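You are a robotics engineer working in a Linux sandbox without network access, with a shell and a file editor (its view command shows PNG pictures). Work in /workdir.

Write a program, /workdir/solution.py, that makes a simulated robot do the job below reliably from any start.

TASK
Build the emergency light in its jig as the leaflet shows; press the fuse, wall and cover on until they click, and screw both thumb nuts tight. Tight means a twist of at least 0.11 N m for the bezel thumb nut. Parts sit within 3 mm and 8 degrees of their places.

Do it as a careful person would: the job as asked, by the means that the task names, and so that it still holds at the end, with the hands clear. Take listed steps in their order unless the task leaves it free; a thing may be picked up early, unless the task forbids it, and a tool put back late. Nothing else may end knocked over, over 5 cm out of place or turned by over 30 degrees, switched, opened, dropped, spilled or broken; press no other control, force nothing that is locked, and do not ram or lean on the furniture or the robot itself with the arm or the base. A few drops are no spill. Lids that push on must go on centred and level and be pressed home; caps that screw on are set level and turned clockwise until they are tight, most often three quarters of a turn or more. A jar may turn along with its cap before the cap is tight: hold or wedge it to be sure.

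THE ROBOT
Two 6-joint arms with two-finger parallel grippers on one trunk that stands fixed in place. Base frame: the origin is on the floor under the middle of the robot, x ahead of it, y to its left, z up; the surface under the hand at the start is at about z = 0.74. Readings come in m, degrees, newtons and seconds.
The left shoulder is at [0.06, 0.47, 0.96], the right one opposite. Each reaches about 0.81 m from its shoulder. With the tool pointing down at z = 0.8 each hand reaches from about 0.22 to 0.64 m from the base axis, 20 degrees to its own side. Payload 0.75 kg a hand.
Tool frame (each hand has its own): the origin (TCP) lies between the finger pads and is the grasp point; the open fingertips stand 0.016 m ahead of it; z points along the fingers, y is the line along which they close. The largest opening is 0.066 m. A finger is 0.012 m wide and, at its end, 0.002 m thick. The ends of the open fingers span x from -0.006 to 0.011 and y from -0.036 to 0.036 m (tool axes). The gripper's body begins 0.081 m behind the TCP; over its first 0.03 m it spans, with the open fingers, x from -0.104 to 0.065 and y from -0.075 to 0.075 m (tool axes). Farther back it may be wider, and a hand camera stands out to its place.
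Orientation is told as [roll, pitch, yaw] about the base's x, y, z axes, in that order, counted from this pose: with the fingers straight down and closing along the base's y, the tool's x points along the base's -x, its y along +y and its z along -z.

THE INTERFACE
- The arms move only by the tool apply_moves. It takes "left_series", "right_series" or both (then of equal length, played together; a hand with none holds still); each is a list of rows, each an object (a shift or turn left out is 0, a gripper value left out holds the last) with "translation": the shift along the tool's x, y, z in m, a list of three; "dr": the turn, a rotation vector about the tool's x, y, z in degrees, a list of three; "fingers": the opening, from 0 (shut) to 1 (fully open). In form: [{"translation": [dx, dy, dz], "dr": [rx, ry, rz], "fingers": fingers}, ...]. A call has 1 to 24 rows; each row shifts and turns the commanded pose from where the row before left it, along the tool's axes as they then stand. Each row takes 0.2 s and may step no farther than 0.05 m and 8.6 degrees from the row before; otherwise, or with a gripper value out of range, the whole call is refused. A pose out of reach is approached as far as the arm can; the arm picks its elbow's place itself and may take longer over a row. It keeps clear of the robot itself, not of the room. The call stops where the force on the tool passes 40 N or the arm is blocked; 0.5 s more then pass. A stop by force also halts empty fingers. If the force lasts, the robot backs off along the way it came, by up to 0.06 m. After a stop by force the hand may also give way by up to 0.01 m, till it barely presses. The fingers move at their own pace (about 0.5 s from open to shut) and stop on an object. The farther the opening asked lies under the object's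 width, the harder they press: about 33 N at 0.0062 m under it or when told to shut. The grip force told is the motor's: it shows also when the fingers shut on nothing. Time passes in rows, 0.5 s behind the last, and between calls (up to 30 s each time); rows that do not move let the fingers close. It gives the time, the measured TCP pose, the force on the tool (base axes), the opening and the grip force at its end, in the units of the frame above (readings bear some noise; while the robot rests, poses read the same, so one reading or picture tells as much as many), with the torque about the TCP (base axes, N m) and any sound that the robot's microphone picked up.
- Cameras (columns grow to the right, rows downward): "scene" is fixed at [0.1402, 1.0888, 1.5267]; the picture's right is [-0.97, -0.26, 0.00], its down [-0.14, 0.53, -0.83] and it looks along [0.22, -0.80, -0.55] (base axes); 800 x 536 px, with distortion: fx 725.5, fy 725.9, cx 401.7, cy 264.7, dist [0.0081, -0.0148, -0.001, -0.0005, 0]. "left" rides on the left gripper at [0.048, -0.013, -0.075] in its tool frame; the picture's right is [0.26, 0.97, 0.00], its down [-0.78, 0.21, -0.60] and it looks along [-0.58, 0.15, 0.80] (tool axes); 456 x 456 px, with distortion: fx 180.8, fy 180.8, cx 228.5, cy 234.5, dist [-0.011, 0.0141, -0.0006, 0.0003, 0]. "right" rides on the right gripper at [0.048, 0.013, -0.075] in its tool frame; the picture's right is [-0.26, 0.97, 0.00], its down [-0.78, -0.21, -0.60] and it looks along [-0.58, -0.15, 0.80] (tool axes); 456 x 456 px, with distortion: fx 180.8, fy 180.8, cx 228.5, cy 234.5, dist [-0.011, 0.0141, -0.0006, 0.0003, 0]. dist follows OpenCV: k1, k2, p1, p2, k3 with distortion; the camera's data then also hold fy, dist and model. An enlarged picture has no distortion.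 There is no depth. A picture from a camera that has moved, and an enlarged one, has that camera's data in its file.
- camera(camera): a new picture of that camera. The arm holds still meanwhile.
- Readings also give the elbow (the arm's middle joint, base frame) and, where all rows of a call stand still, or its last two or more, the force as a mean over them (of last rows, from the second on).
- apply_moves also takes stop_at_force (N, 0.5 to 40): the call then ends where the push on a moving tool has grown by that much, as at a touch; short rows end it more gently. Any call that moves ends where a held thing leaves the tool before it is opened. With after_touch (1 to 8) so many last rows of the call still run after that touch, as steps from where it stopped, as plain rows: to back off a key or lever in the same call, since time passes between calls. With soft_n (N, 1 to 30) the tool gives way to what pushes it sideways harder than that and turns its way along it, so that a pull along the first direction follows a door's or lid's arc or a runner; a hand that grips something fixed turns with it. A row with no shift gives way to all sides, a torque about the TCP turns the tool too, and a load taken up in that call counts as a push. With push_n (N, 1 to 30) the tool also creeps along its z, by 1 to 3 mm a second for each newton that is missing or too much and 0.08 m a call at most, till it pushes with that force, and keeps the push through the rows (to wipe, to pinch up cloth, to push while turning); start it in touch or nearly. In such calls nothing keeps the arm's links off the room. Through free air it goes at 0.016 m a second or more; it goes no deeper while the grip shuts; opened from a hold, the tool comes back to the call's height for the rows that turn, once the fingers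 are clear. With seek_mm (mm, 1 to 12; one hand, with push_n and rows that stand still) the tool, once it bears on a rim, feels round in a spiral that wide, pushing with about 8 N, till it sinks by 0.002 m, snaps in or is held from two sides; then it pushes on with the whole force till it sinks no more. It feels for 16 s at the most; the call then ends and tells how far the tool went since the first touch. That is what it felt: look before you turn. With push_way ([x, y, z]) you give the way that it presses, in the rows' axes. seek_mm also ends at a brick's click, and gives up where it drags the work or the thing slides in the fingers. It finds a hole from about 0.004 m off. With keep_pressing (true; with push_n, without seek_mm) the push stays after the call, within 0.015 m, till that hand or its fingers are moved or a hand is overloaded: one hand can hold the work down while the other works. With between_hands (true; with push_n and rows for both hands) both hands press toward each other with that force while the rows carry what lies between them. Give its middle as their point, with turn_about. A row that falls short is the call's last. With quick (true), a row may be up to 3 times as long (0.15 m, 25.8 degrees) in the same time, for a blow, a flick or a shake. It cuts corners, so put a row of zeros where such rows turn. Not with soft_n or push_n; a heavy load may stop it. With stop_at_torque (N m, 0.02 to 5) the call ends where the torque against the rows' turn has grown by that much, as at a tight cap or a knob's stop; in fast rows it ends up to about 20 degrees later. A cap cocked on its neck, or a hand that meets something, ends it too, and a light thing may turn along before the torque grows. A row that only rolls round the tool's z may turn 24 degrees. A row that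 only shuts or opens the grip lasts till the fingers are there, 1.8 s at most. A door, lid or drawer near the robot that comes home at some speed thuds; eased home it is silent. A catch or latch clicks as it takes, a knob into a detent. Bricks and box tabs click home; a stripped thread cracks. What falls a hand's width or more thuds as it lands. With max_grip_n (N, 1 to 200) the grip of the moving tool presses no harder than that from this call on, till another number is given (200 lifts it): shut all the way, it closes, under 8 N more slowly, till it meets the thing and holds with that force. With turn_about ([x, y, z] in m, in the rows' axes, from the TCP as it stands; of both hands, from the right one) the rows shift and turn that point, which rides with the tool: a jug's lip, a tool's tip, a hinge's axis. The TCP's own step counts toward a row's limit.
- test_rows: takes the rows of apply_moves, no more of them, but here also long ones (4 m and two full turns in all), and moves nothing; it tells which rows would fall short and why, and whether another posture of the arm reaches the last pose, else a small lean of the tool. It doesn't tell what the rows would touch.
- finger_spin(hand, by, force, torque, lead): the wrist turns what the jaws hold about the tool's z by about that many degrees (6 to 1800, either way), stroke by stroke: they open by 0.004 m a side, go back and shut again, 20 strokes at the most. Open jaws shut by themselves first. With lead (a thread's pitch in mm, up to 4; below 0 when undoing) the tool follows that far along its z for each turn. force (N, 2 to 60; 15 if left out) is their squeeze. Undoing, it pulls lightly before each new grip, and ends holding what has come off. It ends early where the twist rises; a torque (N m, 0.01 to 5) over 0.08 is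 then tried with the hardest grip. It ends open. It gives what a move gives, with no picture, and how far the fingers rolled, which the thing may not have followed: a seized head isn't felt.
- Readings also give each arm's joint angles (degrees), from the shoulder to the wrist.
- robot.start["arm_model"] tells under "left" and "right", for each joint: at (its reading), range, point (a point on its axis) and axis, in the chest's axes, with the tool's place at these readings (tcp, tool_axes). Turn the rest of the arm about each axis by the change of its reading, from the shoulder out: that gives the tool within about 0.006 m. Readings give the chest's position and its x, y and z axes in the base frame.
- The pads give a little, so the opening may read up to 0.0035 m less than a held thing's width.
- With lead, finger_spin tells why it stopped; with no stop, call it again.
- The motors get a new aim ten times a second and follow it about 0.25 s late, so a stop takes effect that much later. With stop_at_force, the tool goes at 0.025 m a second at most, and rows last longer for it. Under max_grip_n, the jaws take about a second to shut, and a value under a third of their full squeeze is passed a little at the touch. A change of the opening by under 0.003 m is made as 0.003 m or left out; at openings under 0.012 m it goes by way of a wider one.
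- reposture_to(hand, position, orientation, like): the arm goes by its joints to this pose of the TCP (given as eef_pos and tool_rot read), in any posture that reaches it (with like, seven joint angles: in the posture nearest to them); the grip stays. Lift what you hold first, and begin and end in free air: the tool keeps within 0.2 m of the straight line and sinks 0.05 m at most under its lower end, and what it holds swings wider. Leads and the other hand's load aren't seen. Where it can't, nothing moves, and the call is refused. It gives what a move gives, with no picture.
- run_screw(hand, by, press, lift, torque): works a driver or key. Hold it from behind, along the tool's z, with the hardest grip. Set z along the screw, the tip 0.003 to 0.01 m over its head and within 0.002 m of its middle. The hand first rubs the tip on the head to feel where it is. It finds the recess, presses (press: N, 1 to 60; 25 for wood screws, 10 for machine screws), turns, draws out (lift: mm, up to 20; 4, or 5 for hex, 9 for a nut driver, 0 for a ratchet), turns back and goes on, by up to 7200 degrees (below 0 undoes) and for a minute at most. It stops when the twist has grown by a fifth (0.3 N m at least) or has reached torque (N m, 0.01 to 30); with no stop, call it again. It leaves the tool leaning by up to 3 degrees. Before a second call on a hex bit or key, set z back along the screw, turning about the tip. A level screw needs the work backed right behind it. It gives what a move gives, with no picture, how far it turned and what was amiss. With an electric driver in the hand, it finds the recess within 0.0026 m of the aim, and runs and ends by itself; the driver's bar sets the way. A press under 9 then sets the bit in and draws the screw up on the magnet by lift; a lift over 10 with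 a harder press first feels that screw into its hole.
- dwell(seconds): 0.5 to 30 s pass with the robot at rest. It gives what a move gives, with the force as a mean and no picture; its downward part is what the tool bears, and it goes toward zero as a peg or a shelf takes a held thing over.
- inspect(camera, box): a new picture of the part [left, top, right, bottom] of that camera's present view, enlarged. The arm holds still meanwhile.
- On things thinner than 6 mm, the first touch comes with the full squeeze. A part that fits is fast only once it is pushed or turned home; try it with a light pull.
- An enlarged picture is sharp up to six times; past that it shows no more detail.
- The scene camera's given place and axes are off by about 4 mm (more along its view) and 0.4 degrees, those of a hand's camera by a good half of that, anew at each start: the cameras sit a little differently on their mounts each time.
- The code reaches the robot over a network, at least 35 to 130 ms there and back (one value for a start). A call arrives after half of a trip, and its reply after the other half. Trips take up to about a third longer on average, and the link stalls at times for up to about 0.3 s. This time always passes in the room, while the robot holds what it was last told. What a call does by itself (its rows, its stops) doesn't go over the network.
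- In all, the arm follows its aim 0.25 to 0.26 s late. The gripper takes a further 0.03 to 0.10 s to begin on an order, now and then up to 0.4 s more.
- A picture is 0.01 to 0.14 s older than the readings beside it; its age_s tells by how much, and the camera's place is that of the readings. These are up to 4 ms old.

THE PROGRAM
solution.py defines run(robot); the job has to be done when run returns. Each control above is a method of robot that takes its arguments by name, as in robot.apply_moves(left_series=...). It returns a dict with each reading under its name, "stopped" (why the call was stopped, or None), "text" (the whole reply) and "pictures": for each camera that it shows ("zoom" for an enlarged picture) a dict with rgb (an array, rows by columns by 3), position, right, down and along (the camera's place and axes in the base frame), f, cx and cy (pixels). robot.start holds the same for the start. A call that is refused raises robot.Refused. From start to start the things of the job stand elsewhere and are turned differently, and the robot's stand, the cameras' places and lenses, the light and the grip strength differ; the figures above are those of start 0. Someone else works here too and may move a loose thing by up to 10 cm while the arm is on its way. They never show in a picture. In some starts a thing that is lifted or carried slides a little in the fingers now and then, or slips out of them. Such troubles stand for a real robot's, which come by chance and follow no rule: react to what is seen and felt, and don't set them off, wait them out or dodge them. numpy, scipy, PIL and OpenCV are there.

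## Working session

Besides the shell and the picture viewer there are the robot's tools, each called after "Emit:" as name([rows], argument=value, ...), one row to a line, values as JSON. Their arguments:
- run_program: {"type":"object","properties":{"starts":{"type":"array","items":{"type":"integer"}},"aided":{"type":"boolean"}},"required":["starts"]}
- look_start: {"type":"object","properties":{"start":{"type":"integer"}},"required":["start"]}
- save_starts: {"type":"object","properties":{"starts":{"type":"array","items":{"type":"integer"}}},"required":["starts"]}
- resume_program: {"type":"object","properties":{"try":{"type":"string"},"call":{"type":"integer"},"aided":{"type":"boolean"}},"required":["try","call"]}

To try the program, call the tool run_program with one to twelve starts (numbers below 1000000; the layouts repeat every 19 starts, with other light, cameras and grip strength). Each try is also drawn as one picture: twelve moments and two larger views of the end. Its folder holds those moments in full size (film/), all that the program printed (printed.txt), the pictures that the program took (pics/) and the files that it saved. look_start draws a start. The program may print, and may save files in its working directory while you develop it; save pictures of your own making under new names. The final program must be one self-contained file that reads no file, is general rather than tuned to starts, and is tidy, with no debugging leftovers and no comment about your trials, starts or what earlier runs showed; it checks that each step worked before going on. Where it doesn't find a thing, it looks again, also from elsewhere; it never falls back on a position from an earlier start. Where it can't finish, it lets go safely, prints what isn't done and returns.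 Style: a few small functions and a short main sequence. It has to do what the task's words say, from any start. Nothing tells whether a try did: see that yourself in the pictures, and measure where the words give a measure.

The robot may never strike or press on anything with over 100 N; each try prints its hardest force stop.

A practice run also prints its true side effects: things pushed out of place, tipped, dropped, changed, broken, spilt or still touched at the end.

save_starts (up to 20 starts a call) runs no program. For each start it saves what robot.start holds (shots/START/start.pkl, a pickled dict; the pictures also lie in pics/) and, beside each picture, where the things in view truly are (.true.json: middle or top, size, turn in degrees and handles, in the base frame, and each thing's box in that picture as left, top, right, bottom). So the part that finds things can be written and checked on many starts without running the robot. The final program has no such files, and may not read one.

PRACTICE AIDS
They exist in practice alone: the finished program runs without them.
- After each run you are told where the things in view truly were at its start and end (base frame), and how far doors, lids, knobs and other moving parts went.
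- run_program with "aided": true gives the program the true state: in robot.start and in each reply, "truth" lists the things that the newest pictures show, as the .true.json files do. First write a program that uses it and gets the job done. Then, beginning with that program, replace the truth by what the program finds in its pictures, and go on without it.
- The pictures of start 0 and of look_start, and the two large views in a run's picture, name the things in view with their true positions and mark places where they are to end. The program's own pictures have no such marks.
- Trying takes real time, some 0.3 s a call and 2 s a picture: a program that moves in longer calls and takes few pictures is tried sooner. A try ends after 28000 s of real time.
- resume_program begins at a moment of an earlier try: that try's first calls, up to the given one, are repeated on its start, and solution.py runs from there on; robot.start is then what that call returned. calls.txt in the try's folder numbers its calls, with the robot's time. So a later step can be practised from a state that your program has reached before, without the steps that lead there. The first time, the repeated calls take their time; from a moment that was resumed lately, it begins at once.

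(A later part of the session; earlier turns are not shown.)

```bash
cd /workdir && cat src/a_geom.py src/e_arm.py src/g_plan.py | grep -v '#DEV'
```

```text
"""Builds the emergency light in its jig.

The hand cameras find each part by fitting its shape to enlarged pictures; views of the jig correct the arms' readings.
Each part is fetched by the arm that reaches it best, seated, and looked at again before the next one is begun.
"""
from collections import namedtuple
from contextlib import suppress
from functools import lru_cache
from itertools import takewhile

import cv2
import numpy as np
from scipy.spatial.transform import Rotation


# ---------------------------------------------------------------- poses (4 x 4, mm and degrees)

def pose(x=0., y=0., z=0., yaw=0., rot=None):
    T = np.eye(4)
    T[:3, :3] = Rotation.from_euler('z', yaw, degrees=True).as_matrix() if rot is None else rot
    T[:3, 3] = x, y, z
    return T


def twist(v):
    """The pose of a shift v[:3] and a rotation vector v[3:]."""
    return pose(*v[:3], rot=Rotation.from_rotvec(v[3:], degrees=True).as_matrix())


def untwist(T):
    return np.r_[T[:3, 3], Rotation.from_matrix(T[:3, :3]).as_rotvec(degrees=True)]


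def moved(T, points):
    return np.asarray(points, float) @ T[:3, :3].T + T[:3, 3]


def raised(T, height):
    return pose(z=height) @ T


def gap_between(A, B):
    """The shift of B from A and its turn, both in the base's axes."""
    return np.r_[B[:3, 3] - A[:3, 3], untwist(B @ inv(A))[3:]]


def carried(cov, X):
    """The covariance of a twist of the frame X, told for the frame that X is given in."""
    R = X[:3, :3]
    A = np.block([[R, np.radians(np.cross(X[:3, 3], R.T).T)], [0 * R, R]])
    return A @ cov @ A.T


def yaw_of(T):
    return np.degrees(np.arctan2(T[1, 0], T[0, 0]))


def wrap(angle):
    return (angle + 180) % 360 - 180


def unit(v):
    return v / (np.linalg.norm(v, axis=-1, keepdims=True) + 1e-12)


inv, norm = np.linalg.inv, np.linalg.norm


# ---------------------------------------------------------------- shapes

def rect(w, d, r=0., r_right=None):
    """A counter-clockwise outline with rounded corners."""
    if not r and not r_right:
        return np.array([[w, d], [-w, d], [-w, -d], [w, -d]]) / 2
    r_right = r if r_right is None else r_right
    points = []
    for k, (sx, sy, q) in enumerate([(1, 1, r_right), (-1, 1, r), (-1, -1, r), (1, -1, r_right)]):
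        a = np.radians(90 * k + np.linspace(0, 90, 10 if q else 1))
        points.append(np.c_[sx * (w / 2 - q) + q * np.cos(a), sy * (d / 2 - q) + q * np.sin(a)])
    return np.vstack(points)


def disc(d, n=36):
    a = np.arange(n) * 2 * np.pi / n
    return np.c_[np.cos(a), np.sin(a)] * d / 2


class Shape:
    """Triangles that hide things, and edges with the normals of the faces on both sides."""

    def __init__(self, tris, edges, normals):
        self.tris, self.edges, self.normals = tris, edges, normals

    def __add__(self, other):
        return Shape(*(np.concatenate(p) for p in zip(vars(self).values(), vars(other).values())))

    def at(self, T):
        return Shape(moved(T, self.tris), moved(T, self.edges), self.normals @ T[:3, :3].T)

    def hiding_only(self):
        return Shape(self.tris, self.edges[:0], self.normals[:0])

    def corners(self):
        return np.unique(np.r_[self.tris.reshape(-1, 3), self.edges[:, 0]].round(1), axis=0)


NOTHING = Shape(np.zeros((0, 3, 3)), np.zeros((0, 2, 3)), np.zeros((0, 2, 3)))


def loft(rings, x=0., y=0.):
    """The surface through (outline, height) rings; an outline of None closes it."""
    full = next(o for o, _ in rings if o is not None)
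    V = np.array([np.c_[(0 * full + full.mean(0) if o is None else o) + (x, y), z + np.zeros(len(full))]
                  for o, z in rings])
    W = np.roll(V, -1, 1)
    N = unit(np.cross(W[1:] - V[:-1], V[1:] - W[:-1]))
    padded = np.pad(N, ((1, 1), (0, 0), (0, 0)))
    tris = np.r_[np.stack([V[:-1], W[:-1], W[1:]], 2), np.stack([V[:-1], W[1:], V[1:]], 2)]
    edges = np.r_[np.stack([V, W], 2), np.stack([W[:-1], W[1:]], 2)]
    normals = np.r_[np.stack([padded[:-1], padded[1:]], 2), np.stack([N, np.roll(N, -1, 1)], 2)]
    return Shape(tris.reshape(-1, 3, 3), edges.reshape(-1, 2, 3), normals.reshape(-1, 2, 3))


def block(outline, z0, z1, x=0., y=0.):
    return loft([(None, z0), (outline, z0), (outline, z1), (None, z1)], x, y)


def tube(outer, inner, z0, z1, x=0., y=0.):
    return loft([(outer, z0), (outer, z1), (inner, z1), (inner, z0)], x, y)


def lathe(profile, x=0., y=0.):
    return loft([(disc(d) if d else None, z) for d, z in profile], x, y)


class Mishap(Exception):
    """Something did not go as planned."""


def camera_pose(picture):
    axes = Rotation.from_matrix(np.c_[picture['right'], picture['down'], picture['along']]).as_matrix()
    return pose(*np.multiply(picture['position'], 1000), rot=axes)


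def eased(count):
    pace = np.r_[0.5, np.ones(max(count - 3, 0)), 0.5, 0.15]
    return np.cumsum(pace) / pace.sum()


CAMERA_PLACE = {'left': (47.7, -12.7, -74.9), 'right': (47.7, 12.7, -74.9)}
JERK = np.array([0.04, 0.08, 0.3, 0.2, 0.18, 0.2])
STIFFNESS = np.array([100, 300, 300, 90, 115, 9])
SOME_JOINTS = list(np.ndindex(*[2] * 6))[1:]


class Arm:
    """One arm: where its hand truly is, and moves that allow for the friction in its joints."""

    def __init__(self, robot, side):
        self.robot, self.side, self.lens = robot, side, robot.start['pictures'][side]
        self.chain = Chain(robot.start['arm_model'][side], robot.start['chest position'])
        self.offsets, self.sightings, self.finger_fits = np.zeros(6), [], []
        self.held, self.opening, self.clicks, self.balks = None, 66, 0, []
        self.note(robot.start)
        read, camera = self.chain.forward(self.q)[0], camera_pose(self.lens)
        self.mount = self.told_mount = pose(*CAMERA_PLACE[side], rot=(inv(read) @ camera)[:3, :3])
        self.told_shift = (camera - read @ self.mount)[:3, 3]
        self.lose_aim()

    def note(self, reply):
        turn = Rotation.from_euler('xyz', reply[self.side + '_tool_rot'], degrees=True).as_matrix() @ DOWN
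        read = pose(*np.multiply(reply[self.side + '_eef_pos'], 1000), rot=turn)
        self.q = self.chain.inverse(read, np.array(reply[self.side + '_joint angles'])[self.chain.used])
        self.gap, self.reply = 1000 * reply[self.side + '_finger_gap'], reply
        self.listen(reply)

    def listen(self, reply):
        self.clicks += any(sound in str(reply.get('heard')) for sound in ('snap', 'click'))

    @property
    def tcp(self):
        return self.chain.forward(self.q + self.offsets)[0]

    @property
    def rest(self):
        """The true joint angles that the arm would come to if it touched nothing."""
        return self.aim - self.sag - self.slack + self.offsets

    def lose_aim(self):
        """After a stop, the commanded pose is known only roughly."""
        self.aim, self.sag, self.slack, self.adrift = self.q.copy(), np.zeros(6), np.zeros(6), True

    def regain_aim(self):
        """Commands the present pose outright; for free air."""
        if self.adrift:
            T = self.chain.forward(self.q)[0]
            turn = Rotation.from_matrix(T[:3, :3] @ DOWN).as_euler('xyz', degrees=True)
            self.aim, self.slack, self.adrift = self.q.copy(), np.zeros(6), False
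            with suppress(self.robot.Refused):
                self.note(self.robot.reposture_to(hand=self.side, position=(T[:3, 3] / 1000).tolist(),
                                                  orientation=turn.tolist(), like=list(self.reply[self.side + '_joint angles'])))

    def play(self):
        """How far each joint's aim runs ahead before the joint follows; the shoulder's grows with its load."""
        reach = norm((moved(self.tcp, [0, 0, -WRIST / 2]) - self.chain.shoulder)[:2])
        return np.array([0.12, reach / 590, 0.21, 0.17, 0.23, 0.18])

    def send(self, rows):
        try:
            self.note(self.robot.apply_moves(**{self.side + '_series': rows}))
            trouble = self.reply['stopped'] or ('out of reach' in self.reply['text'] and 'out of reach')
        except self.robot.Refused as refusal:
            trouble = refusal
        if trouble:
            self.lose_aim()
            raise Mishap(f'the {self.side} arm stopped: {trouble}')

    def command(self, aims, opening=None):
        """Sends the motors' aims, one to a row."""
        path = [self.aim]
        for aim in aims:
            step = untwist(inv(self.chain.forward(path[-1])[0]) @ self.chain.forward(aim)[0])
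            path += list(np.linspace(path[-1], aim, 2 + int(max(norm(step[:3]) / 48, norm(step[3:]) / 8.3)))[1:])
        poses, self.aim = [self.chain.forward(q)[0] for q in path], path[-1]
        steps = [untwist(inv(A) @ B) for A, B in zip(poses, poses[1:])]
        rows = [{'translation': (v[:3] / 1000).tolist(), 'dr': v[3:].tolist()} for v in steps]
        if opening is not None:
            rows[0]['fingers'], self.opening = opening / 66, opening
        for first in range(0, len(rows), 24):
            self.send(rows[first:first + 24])

    def follow(self, path, opening=None, touching=False):
        """Runs through the given true joint angles. Unless it is touching something, the arm shows how much it sags."""
        if not touching:
            self.sag = self.aim - self.q - self.slack
        play, last, aims = self.play(), self.rest, []
        for q in path:
            moving = abs(q - last) > 0.02
            self.slack, last = np.where(moving, play * np.sign(q - last), self.slack), np.where(moving, q, last)
            aims.append(last - self.offsets + self.sag + self.slack)
        self.command(aims, opening)

    def trace(self, poses, opening=None, touching=False):
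        path = [self.q + self.offsets]
        for T in poses:
            path.append(self.chain.inverse(self.chain.within_reach(T), path[-1]))
        self.follow(path[1:], opening, touching)

    def line(self, goal, pace=22., opening=None, touching=False):
        """Moves the tool straight, by pace millimetres a row."""
        start = self.chain.forward(self.rest)[0] if touching else self.tcp
        way = gap_between(start, goal)
        rows = 2 + int(np.ceil(max(norm(way[:3]) / pace, norm(way[3:]) / 5)))
        self.trace([pose(*(start[:3, 3] + t * way[:3]), rot=twist(t * way)[:3, :3] @ start[:3, :3]) for t in eased(rows)],
                   opening, touching)

    def wiggle(self, goal, drop, radius, turns=2, touching=False):
        """Comes down to the goal in small circles, so that a part finds its lead-in and does not wedge."""
        t = np.arange(1, 8 * turns + 1) / (8 * turns)
        around = radius * np.minimum(1, 4 - 4 * t) * np.exp(2j * np.pi * turns * t)
        heights = drop * np.maximum(0, 1 - 1.5 * t)
        self.trace([pose(c.real, c.imag, z) @ goal for c, z in zip(around, heights)], touching=touching)

    def push(self, forces, tip, origin=None):
        """Pushes with the point tip (tool axes), a force (base axes) to a row, by the give of each joint from the origin on."""
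        q = self.q if origin is None else self.chain.inverse(origin, self.q + self.offsets) - self.offsets
        torques = np.degrees(np.array(forces) @ self.motions(tip)[1][:3]) / 1000
        slacks = self.play() * np.clip(torques / 0.3, -1, 1)
        self.slack = slacks[-1]
        self.command(q + self.sag + slacks + np.degrees(torques / STIFFNESS))

    def press(self, force, tip):
        self.push([(0, 0, -force)] * 3, tip)

    def rock(self, origin, tip, force=3.5, radial=3.2, across=2.6):
        """Presses down with a sideways force that goes round and grows, so that a part finds its lead-in and slides down it."""
        around = np.r_[0, np.linspace(0.3, 1, 19), 0.5, 0, 0] * np.exp(1j * np.arange(23) * np.pi / 4)
        forces = np.c_[radial * around.real, across * around.imag, np.full(23, -force)]
        self.push(moved(pose(yaw=self.chain.bearing(origin[:3, 3])), forces), tip, origin)

    def press_to_click(self, tip):
        clicks = self.clicks
        with suppress(Mishap):
            for force in (8, 13, 18, 22, 25, 28, 28):
                if self.clicks == clicks:
                    self.press(force, tip)

    def swing(self, goal, opening=None):
        """Moves each joint evenly to its angle for the goal."""
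        ends = np.array([self.q + self.offsets, self.chain.posture(goal)])
        poses = [self.chain.forward(q)[0] for q in np.linspace(*ends, 11)]
        steps = np.array([gap_between(A, B) for A, B in zip(poses, poses[1:])])
        rows = 10 * max(norm(steps[:, :3], axis=1).max() / 45, norm(steps[:, 3:], axis=1).max() / 7.8)
        legs = 1 + int(rows / 21)
        stops = np.linspace(*ends, legs + 1)
        for a, b in zip(stops, stops[1:]):
            self.follow([a + t * (b - a) for t in eased(3 + int(rows / legs))], opening)

    def motions(self, tip):
        """The pose of the point tip (tool axes), and its shift and turn (base axes) for a degree of each joint."""
        T, J = self.chain.forward(self.q + self.offsets)
        return T @ pose(*tip), np.r_[T[:3, :3] @ (J[:3] + np.radians(np.cross(J[3:].T, tip)).T), T[:3, :3] @ J[3:]]

    def settle(self, goal, tip, within, height=2.5, size=30., tries=2):
        """Brings the point tip (tool axes) to its place. Joints slip by jerks, so as few as will do are moved."""
        for k in range(tries + 1):
            here, J = self.motions(tip)
            W = np.diag([1, 1, within / height] + [np.radians(size)] * 3)
            miss, J = W @ gap_between(here, goal @ pose(*tip)), W @ J
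            if k == tries or (norm(miss[:2]) < within and norm(miss[2:]) < 1.3 * within):
                return
            steps = [np.linalg.lstsq(J * used, miss, rcond=None)[0] for used in SOME_JOINTS]
            step = min(steps, key=lambda step: norm(np.r_[J @ step - miss, norm(J, axis=0) * JERK * (abs(step) > 1e-6)]))
            self.follow([self.q + self.offsets + step * t for t in (0.8, 1)])

    def clamp(self, outward=False):
        self.send([{'fingers': float(outward)}])

    def release(self, opening=None):
        """Sets the fingers to the opening, or to the one that they had before they were clamped."""
        self.opening = self.opening if opening is None else opening
        self.send([{'fingers': self.opening / 66}])

    def zoom(self, box):
        reply = self.robot.inspect(camera=self.side, box=[int(v) for v in box])
        picture = reply['pictures']['zoom']
        self.listen(reply)
        self.q = self.chain.inverse(pose(*-self.told_shift) @ camera_pose(picture) @ inv(self.told_mount), self.q)
        return View(picture, self.tcp @ self.mount, finger_shape(self.gap).at(inv(self.mount)))

    def look(self, points, margin=8.):
        """An enlarged view of the points and the margin around them."""
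        P = moved(inv(self.tcp @ self.mount), points)
        depth = np.maximum(P[:, 2:], 30)
        uv = P[:, :2] / depth * self.lens['f'] + (self.lens['cx'], self.lens['cy'])
        low, high = (uv - margin * self.lens['f'] / depth).min(0), (uv + margin * self.lens['f'] / depth).max(0)
        size = np.clip((high - low).max(), 76, 260)
        corner = np.clip((low + high - size) / 2, 0, 455 - size)
        return self.zoom(np.r_[corner, corner + size])

    def viewpoint(self, point, distance, turn=0., lean=0.):
        """A tool pose from which the camera has the point in the clear part of its view."""
        bearing = self.chain.bearing(point)
        for tip in range(0, 70, 2):
            R = pose(yaw=bearing) @ twist([0, 0, 0, 0, -tip, 0]) @ tool(0, 0, 0, turn, lean)
            T = pose(*(point - moved(R, self.told_mount[:3, 3] + (0, 0, distance)))) @ R
            if self.chain.stretch(T) < REACH - 20:
                break
        return T


# ---------------------------------------------------------------- choosing arm and grasp

Grasp = namedtuple('Grasp', 'tool width cost')
Move = namedtuple('Move', 'cost arm grasp ends')
NO_MOVE = Move(np.inf, None, None, ())
DETOUR, SHADE = 4.5, 4


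def opening_for(grasp):
    return min(max(grasp.width + 8, 13), 66)


def grasps(thing, holds):
    """The tool poses (part's axes) that hold the part and keep it off the gripper's body and camera."""
    for x, y, z, turn, width, cost in holds:
        for flip in (0,) if thing.kind.period == ROUND else (0, 180):
            for lean in range(-30, 51, 5):
                G = tool(x, y, z + 5 * np.sin(np.radians(abs(lean))), turn + flip, lean) @ inv(PINCH)
                P = moved(inv(G), thing.corners)
                if P[:, 2].min() > -76 and norm(P - (48, 0, -75), axis=1).min() > 24:
                    yield Grasp(G, width, cost + ((lean - 10) / 20) ** 2)


def ranked(moves):
    return sorted(moves, key=lambda move: move.cost)


def all_moves(bench, thing, holds=None):
    return ranked(Move(grasp.cost, arm, grasp, ()) for arm in bench.arms for grasp in grasps(thing, holds or thing.kind.holds))


def strain(arm, T, opening, rise, relief):
    """How awkward it is for the arm to come down to T from that much higher; more so where it has been blocked before."""
    stretch = max(arm.chain.stretch(T), arm.chain.stretch(raised(T, rise)))
    if stretch > REACH:
        return np.inf
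    fingers, back = (relief.margin(moved(T, points)) for points in hand_points(opening))
    if not fingers or back < 4:
        return np.inf
    q = arm.chain.posture(T)
    spare = np.minimum(q - arm.offsets - arm.chain.limits[:, 0], arm.chain.limits[:, 1] - q + arm.offsets)
    if (spare < (10, 2, 10, 70, 10, 10)).any() or q[4] < 18:
        return np.inf
    blocked = sum(norm(gap_between(T, balk) / (2, 2, 2, 1, 1, 1)) < 18 for balk in arm.balks)
    return max(stretch - 565, 0) / 15 + 5 / fingers ** 1.5 + 3 * (back < 8) + (q[5] / 130) ** 2 + 3 / spare[1] + 8 * blocked


def extended(move, thing, T, rise, relief):
    """The move with one more end: the part at T or turned so that it looks the same."""
    ends = [T @ pose(yaw=turn) for turn in range(0, 360, thing.kind.period)]
    costs = [strain(move.arm, end @ move.grasp.tool, opening_for(move.grasp), rise, relief) for end in ends]
    return move._replace(cost=move.cost + min(costs), ends=move.ends + (ends[np.argmin(costs)],))


def cheapest(moves, thing, T, relief, limit=np.inf):
    """The best of the ranked moves once it is extended to T, if that costs less than the limit."""
    best = NO_MOVE
    for move in takewhile(lambda move: move.cost < min(best.cost, limit), moves):
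        move = extended(move, thing, T, 20, relief)
        best = move if move.cost < min(best.cost, limit) else best
    return best


def fetching_cost(bench, thing, relief):
    return cheapest(all_moves(bench, thing), thing, thing.pose, relief).cost


def free_places(bench, thing):
    """Bare places where the part could be put down, well spread, each with a cost for how cramped it is."""
    survey = Survey([view for arm, y in zip(bench.arms, (70, -70)) for view, _, _ in bench.survey(arm, [(350, y)])])
    if not thing.nested:
        survey.erase(thing.points(), bare=True)
    for other in bench.known(thing, bench.things['nests'], bench.things['leaflet']):
        survey.erase(other.points())
    front = max(bench.things['jig'].pose[0, 3] - 210, 275)
    room, low, high = survey.room(), thing.corners.min(0), thing.corners.max(0)
    foot = np.mgrid[low[0]:high[0]:13j, low[1]:high[1]:7j, 0:1].reshape(3, -1).T
    spots, places = np.mgrid[280:480:6, -290:291:6].reshape(2, -1).T, []
    for yaw in range(0, thing.kind.period, 30):
        P = spots[:, None] + moved(pose(yaw=yaw), foot)[:, :2]
        margins = room[tuple((P - BENCH[0]).astype(int).T[::-1])].min(0) * (P[..., 0].min(1) > front)
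        while margins.max() > 6:
            spot = spots[np.argmax(np.minimum(margins, 16) - abs(spots[:, 1]) / 300)]
            places.append((pose(*spot, TABLE + 2, yaw), max(13 - margins.max(), 0) / 2))
            margins[norm(spots - spot, axis=1) < 32] = 0
    return places


def fetchings(bench, thing):
    relief = bench.relief(thing)
    return ranked(extended(move, thing, thing.pose, 20, relief) for move in all_moves(bench, thing))


def seatings(bench, thing):
    seat, relief = bench.seat(thing.name), bench.relief(thing, due=True)
    return ranked(extended(move, thing, seat, STEPS[thing.name].drop + 10, relief) for move in all_moves(bench, thing))


def standings(bench, thing):
    """The moves that stand a part on one end, so far past the upright that it tips over onto a bare place."""
    swing, relief = twist([0, 0, 0, 0, -110, 0]), bench.relief(thing)
    x, _, z = min(moved(swing, thing.corners), key=lambda corner: corner[2])
    leaning = pose(thing.corners[:, 0].max() - x, 0, -z) @ swing
    places = [(thing.pose, 2)] + free_places(bench, thing)
    return ranked(ranked(extended(move._replace(cost=move.cost + cramped), thing, place @ pose(yaw=turn) @ leaning, 20, relief)
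                         for place, cramped in places for turn in (0, 180))[0] for move in all_moves(bench, thing))


def detour(bench, thing, seating, price=np.inf):
    """The best move to a bare place from where the part can be seated when it is due, if both cost less than the price."""
    now, due, fetching, best = bench.relief(thing), bench.relief(thing, due=True), fetchings(bench, thing), NO_MOVE
    for place, cramped in free_places(bench, thing):
        first = cheapest(fetching, thing, place, now, price - cramped - seating[0].cost)
        second = cheapest(seating, thing, place, due, price - cramped - first.cost) if first.arm else NO_MOVE
        if second.arm:
            best, price = first, first.cost + second.cost + cramped
    return best


def plan(bench, thing, seating):
    """The next move of the part that is due: straight to its goal, or to a place from where that is easier."""
    direct = cheapest(seating, thing, thing.pose, bench.relief(thing))
    price = direct.cost - DETOUR * (3 if thing.nested else 1)
    best = detour(bench, thing, seating, price) if price > seating[0].cost else NO_MOVE
    return best if best.arm else direct._replace(ends=direct.ends[::-1])


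def hindrance(bench, T):
    """How much a part at T is in the way in front of the jig, where one arm hands parts over to the other."""
    x, y = (inv(bench.things['jig'].pose) @ T)[:2, 3]
    return max(140 - abs(x), 0) / 5 * (y < -60)


def out_of_the_way(bench, thing):
    """The best move to a bare place where the part is less of a hindrance."""
    relief, fetching, best, price = bench.relief(thing), fetchings(bench, thing), NO_MOVE, hindrance(bench, thing.pose) - 2
    for place, cramped in free_places(bench, thing):
        extra = cramped / 2 + hindrance(bench, place)
        move = cheapest(fetching, thing, place, relief, price - extra)
        if move.arm:
            best, price = move, move.cost + extra
    return best


def plan_strokes(bench, nut):
    """The arm and grasp that turn a nut in the longest strokes, and the nut's poses at both ends of a stroke."""
    relief, best = bench.relief(nut), NO_MOVE
    for move in all_moves(bench, nut):
        middle = pose(*nut.pose[:3, 3], move.arm.chain.bearing(nut.pose[:3, 3]))
        for half in (60, 45, 30, 20):
            if move.cost + 150 / half < best.cost:
                turned = [middle @ pose(yaw=turn) for turn in (half, -half, 0)]
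                worst = max(strain(move.arm, T @ move.grasp.tool, opening_for(move.grasp), 20, relief) for T in turned)
                best = min(best, move._replace(cost=move.cost + 150 / half + worst, ends=turned[:2]), key=lambda m: m.cost)
    if best.arm is None:
        raise Mishap(f'no arm can turn the {nut.name}')
    return best


def in_the_shade(bench, thing):
    """Whether an untouched part will be much harder to reach than now once all that comes before it is built in."""
    if thing.move or norm((thing.pose - bench.seat(thing.name))[:2, 3]) > 260:
        return False
    extra = fetching_cost(bench, thing, bench.relief(thing, due=True)) - SHADE
    return extra > 0 and extra > fetching_cost(bench, thing, bench.relief(thing))
```

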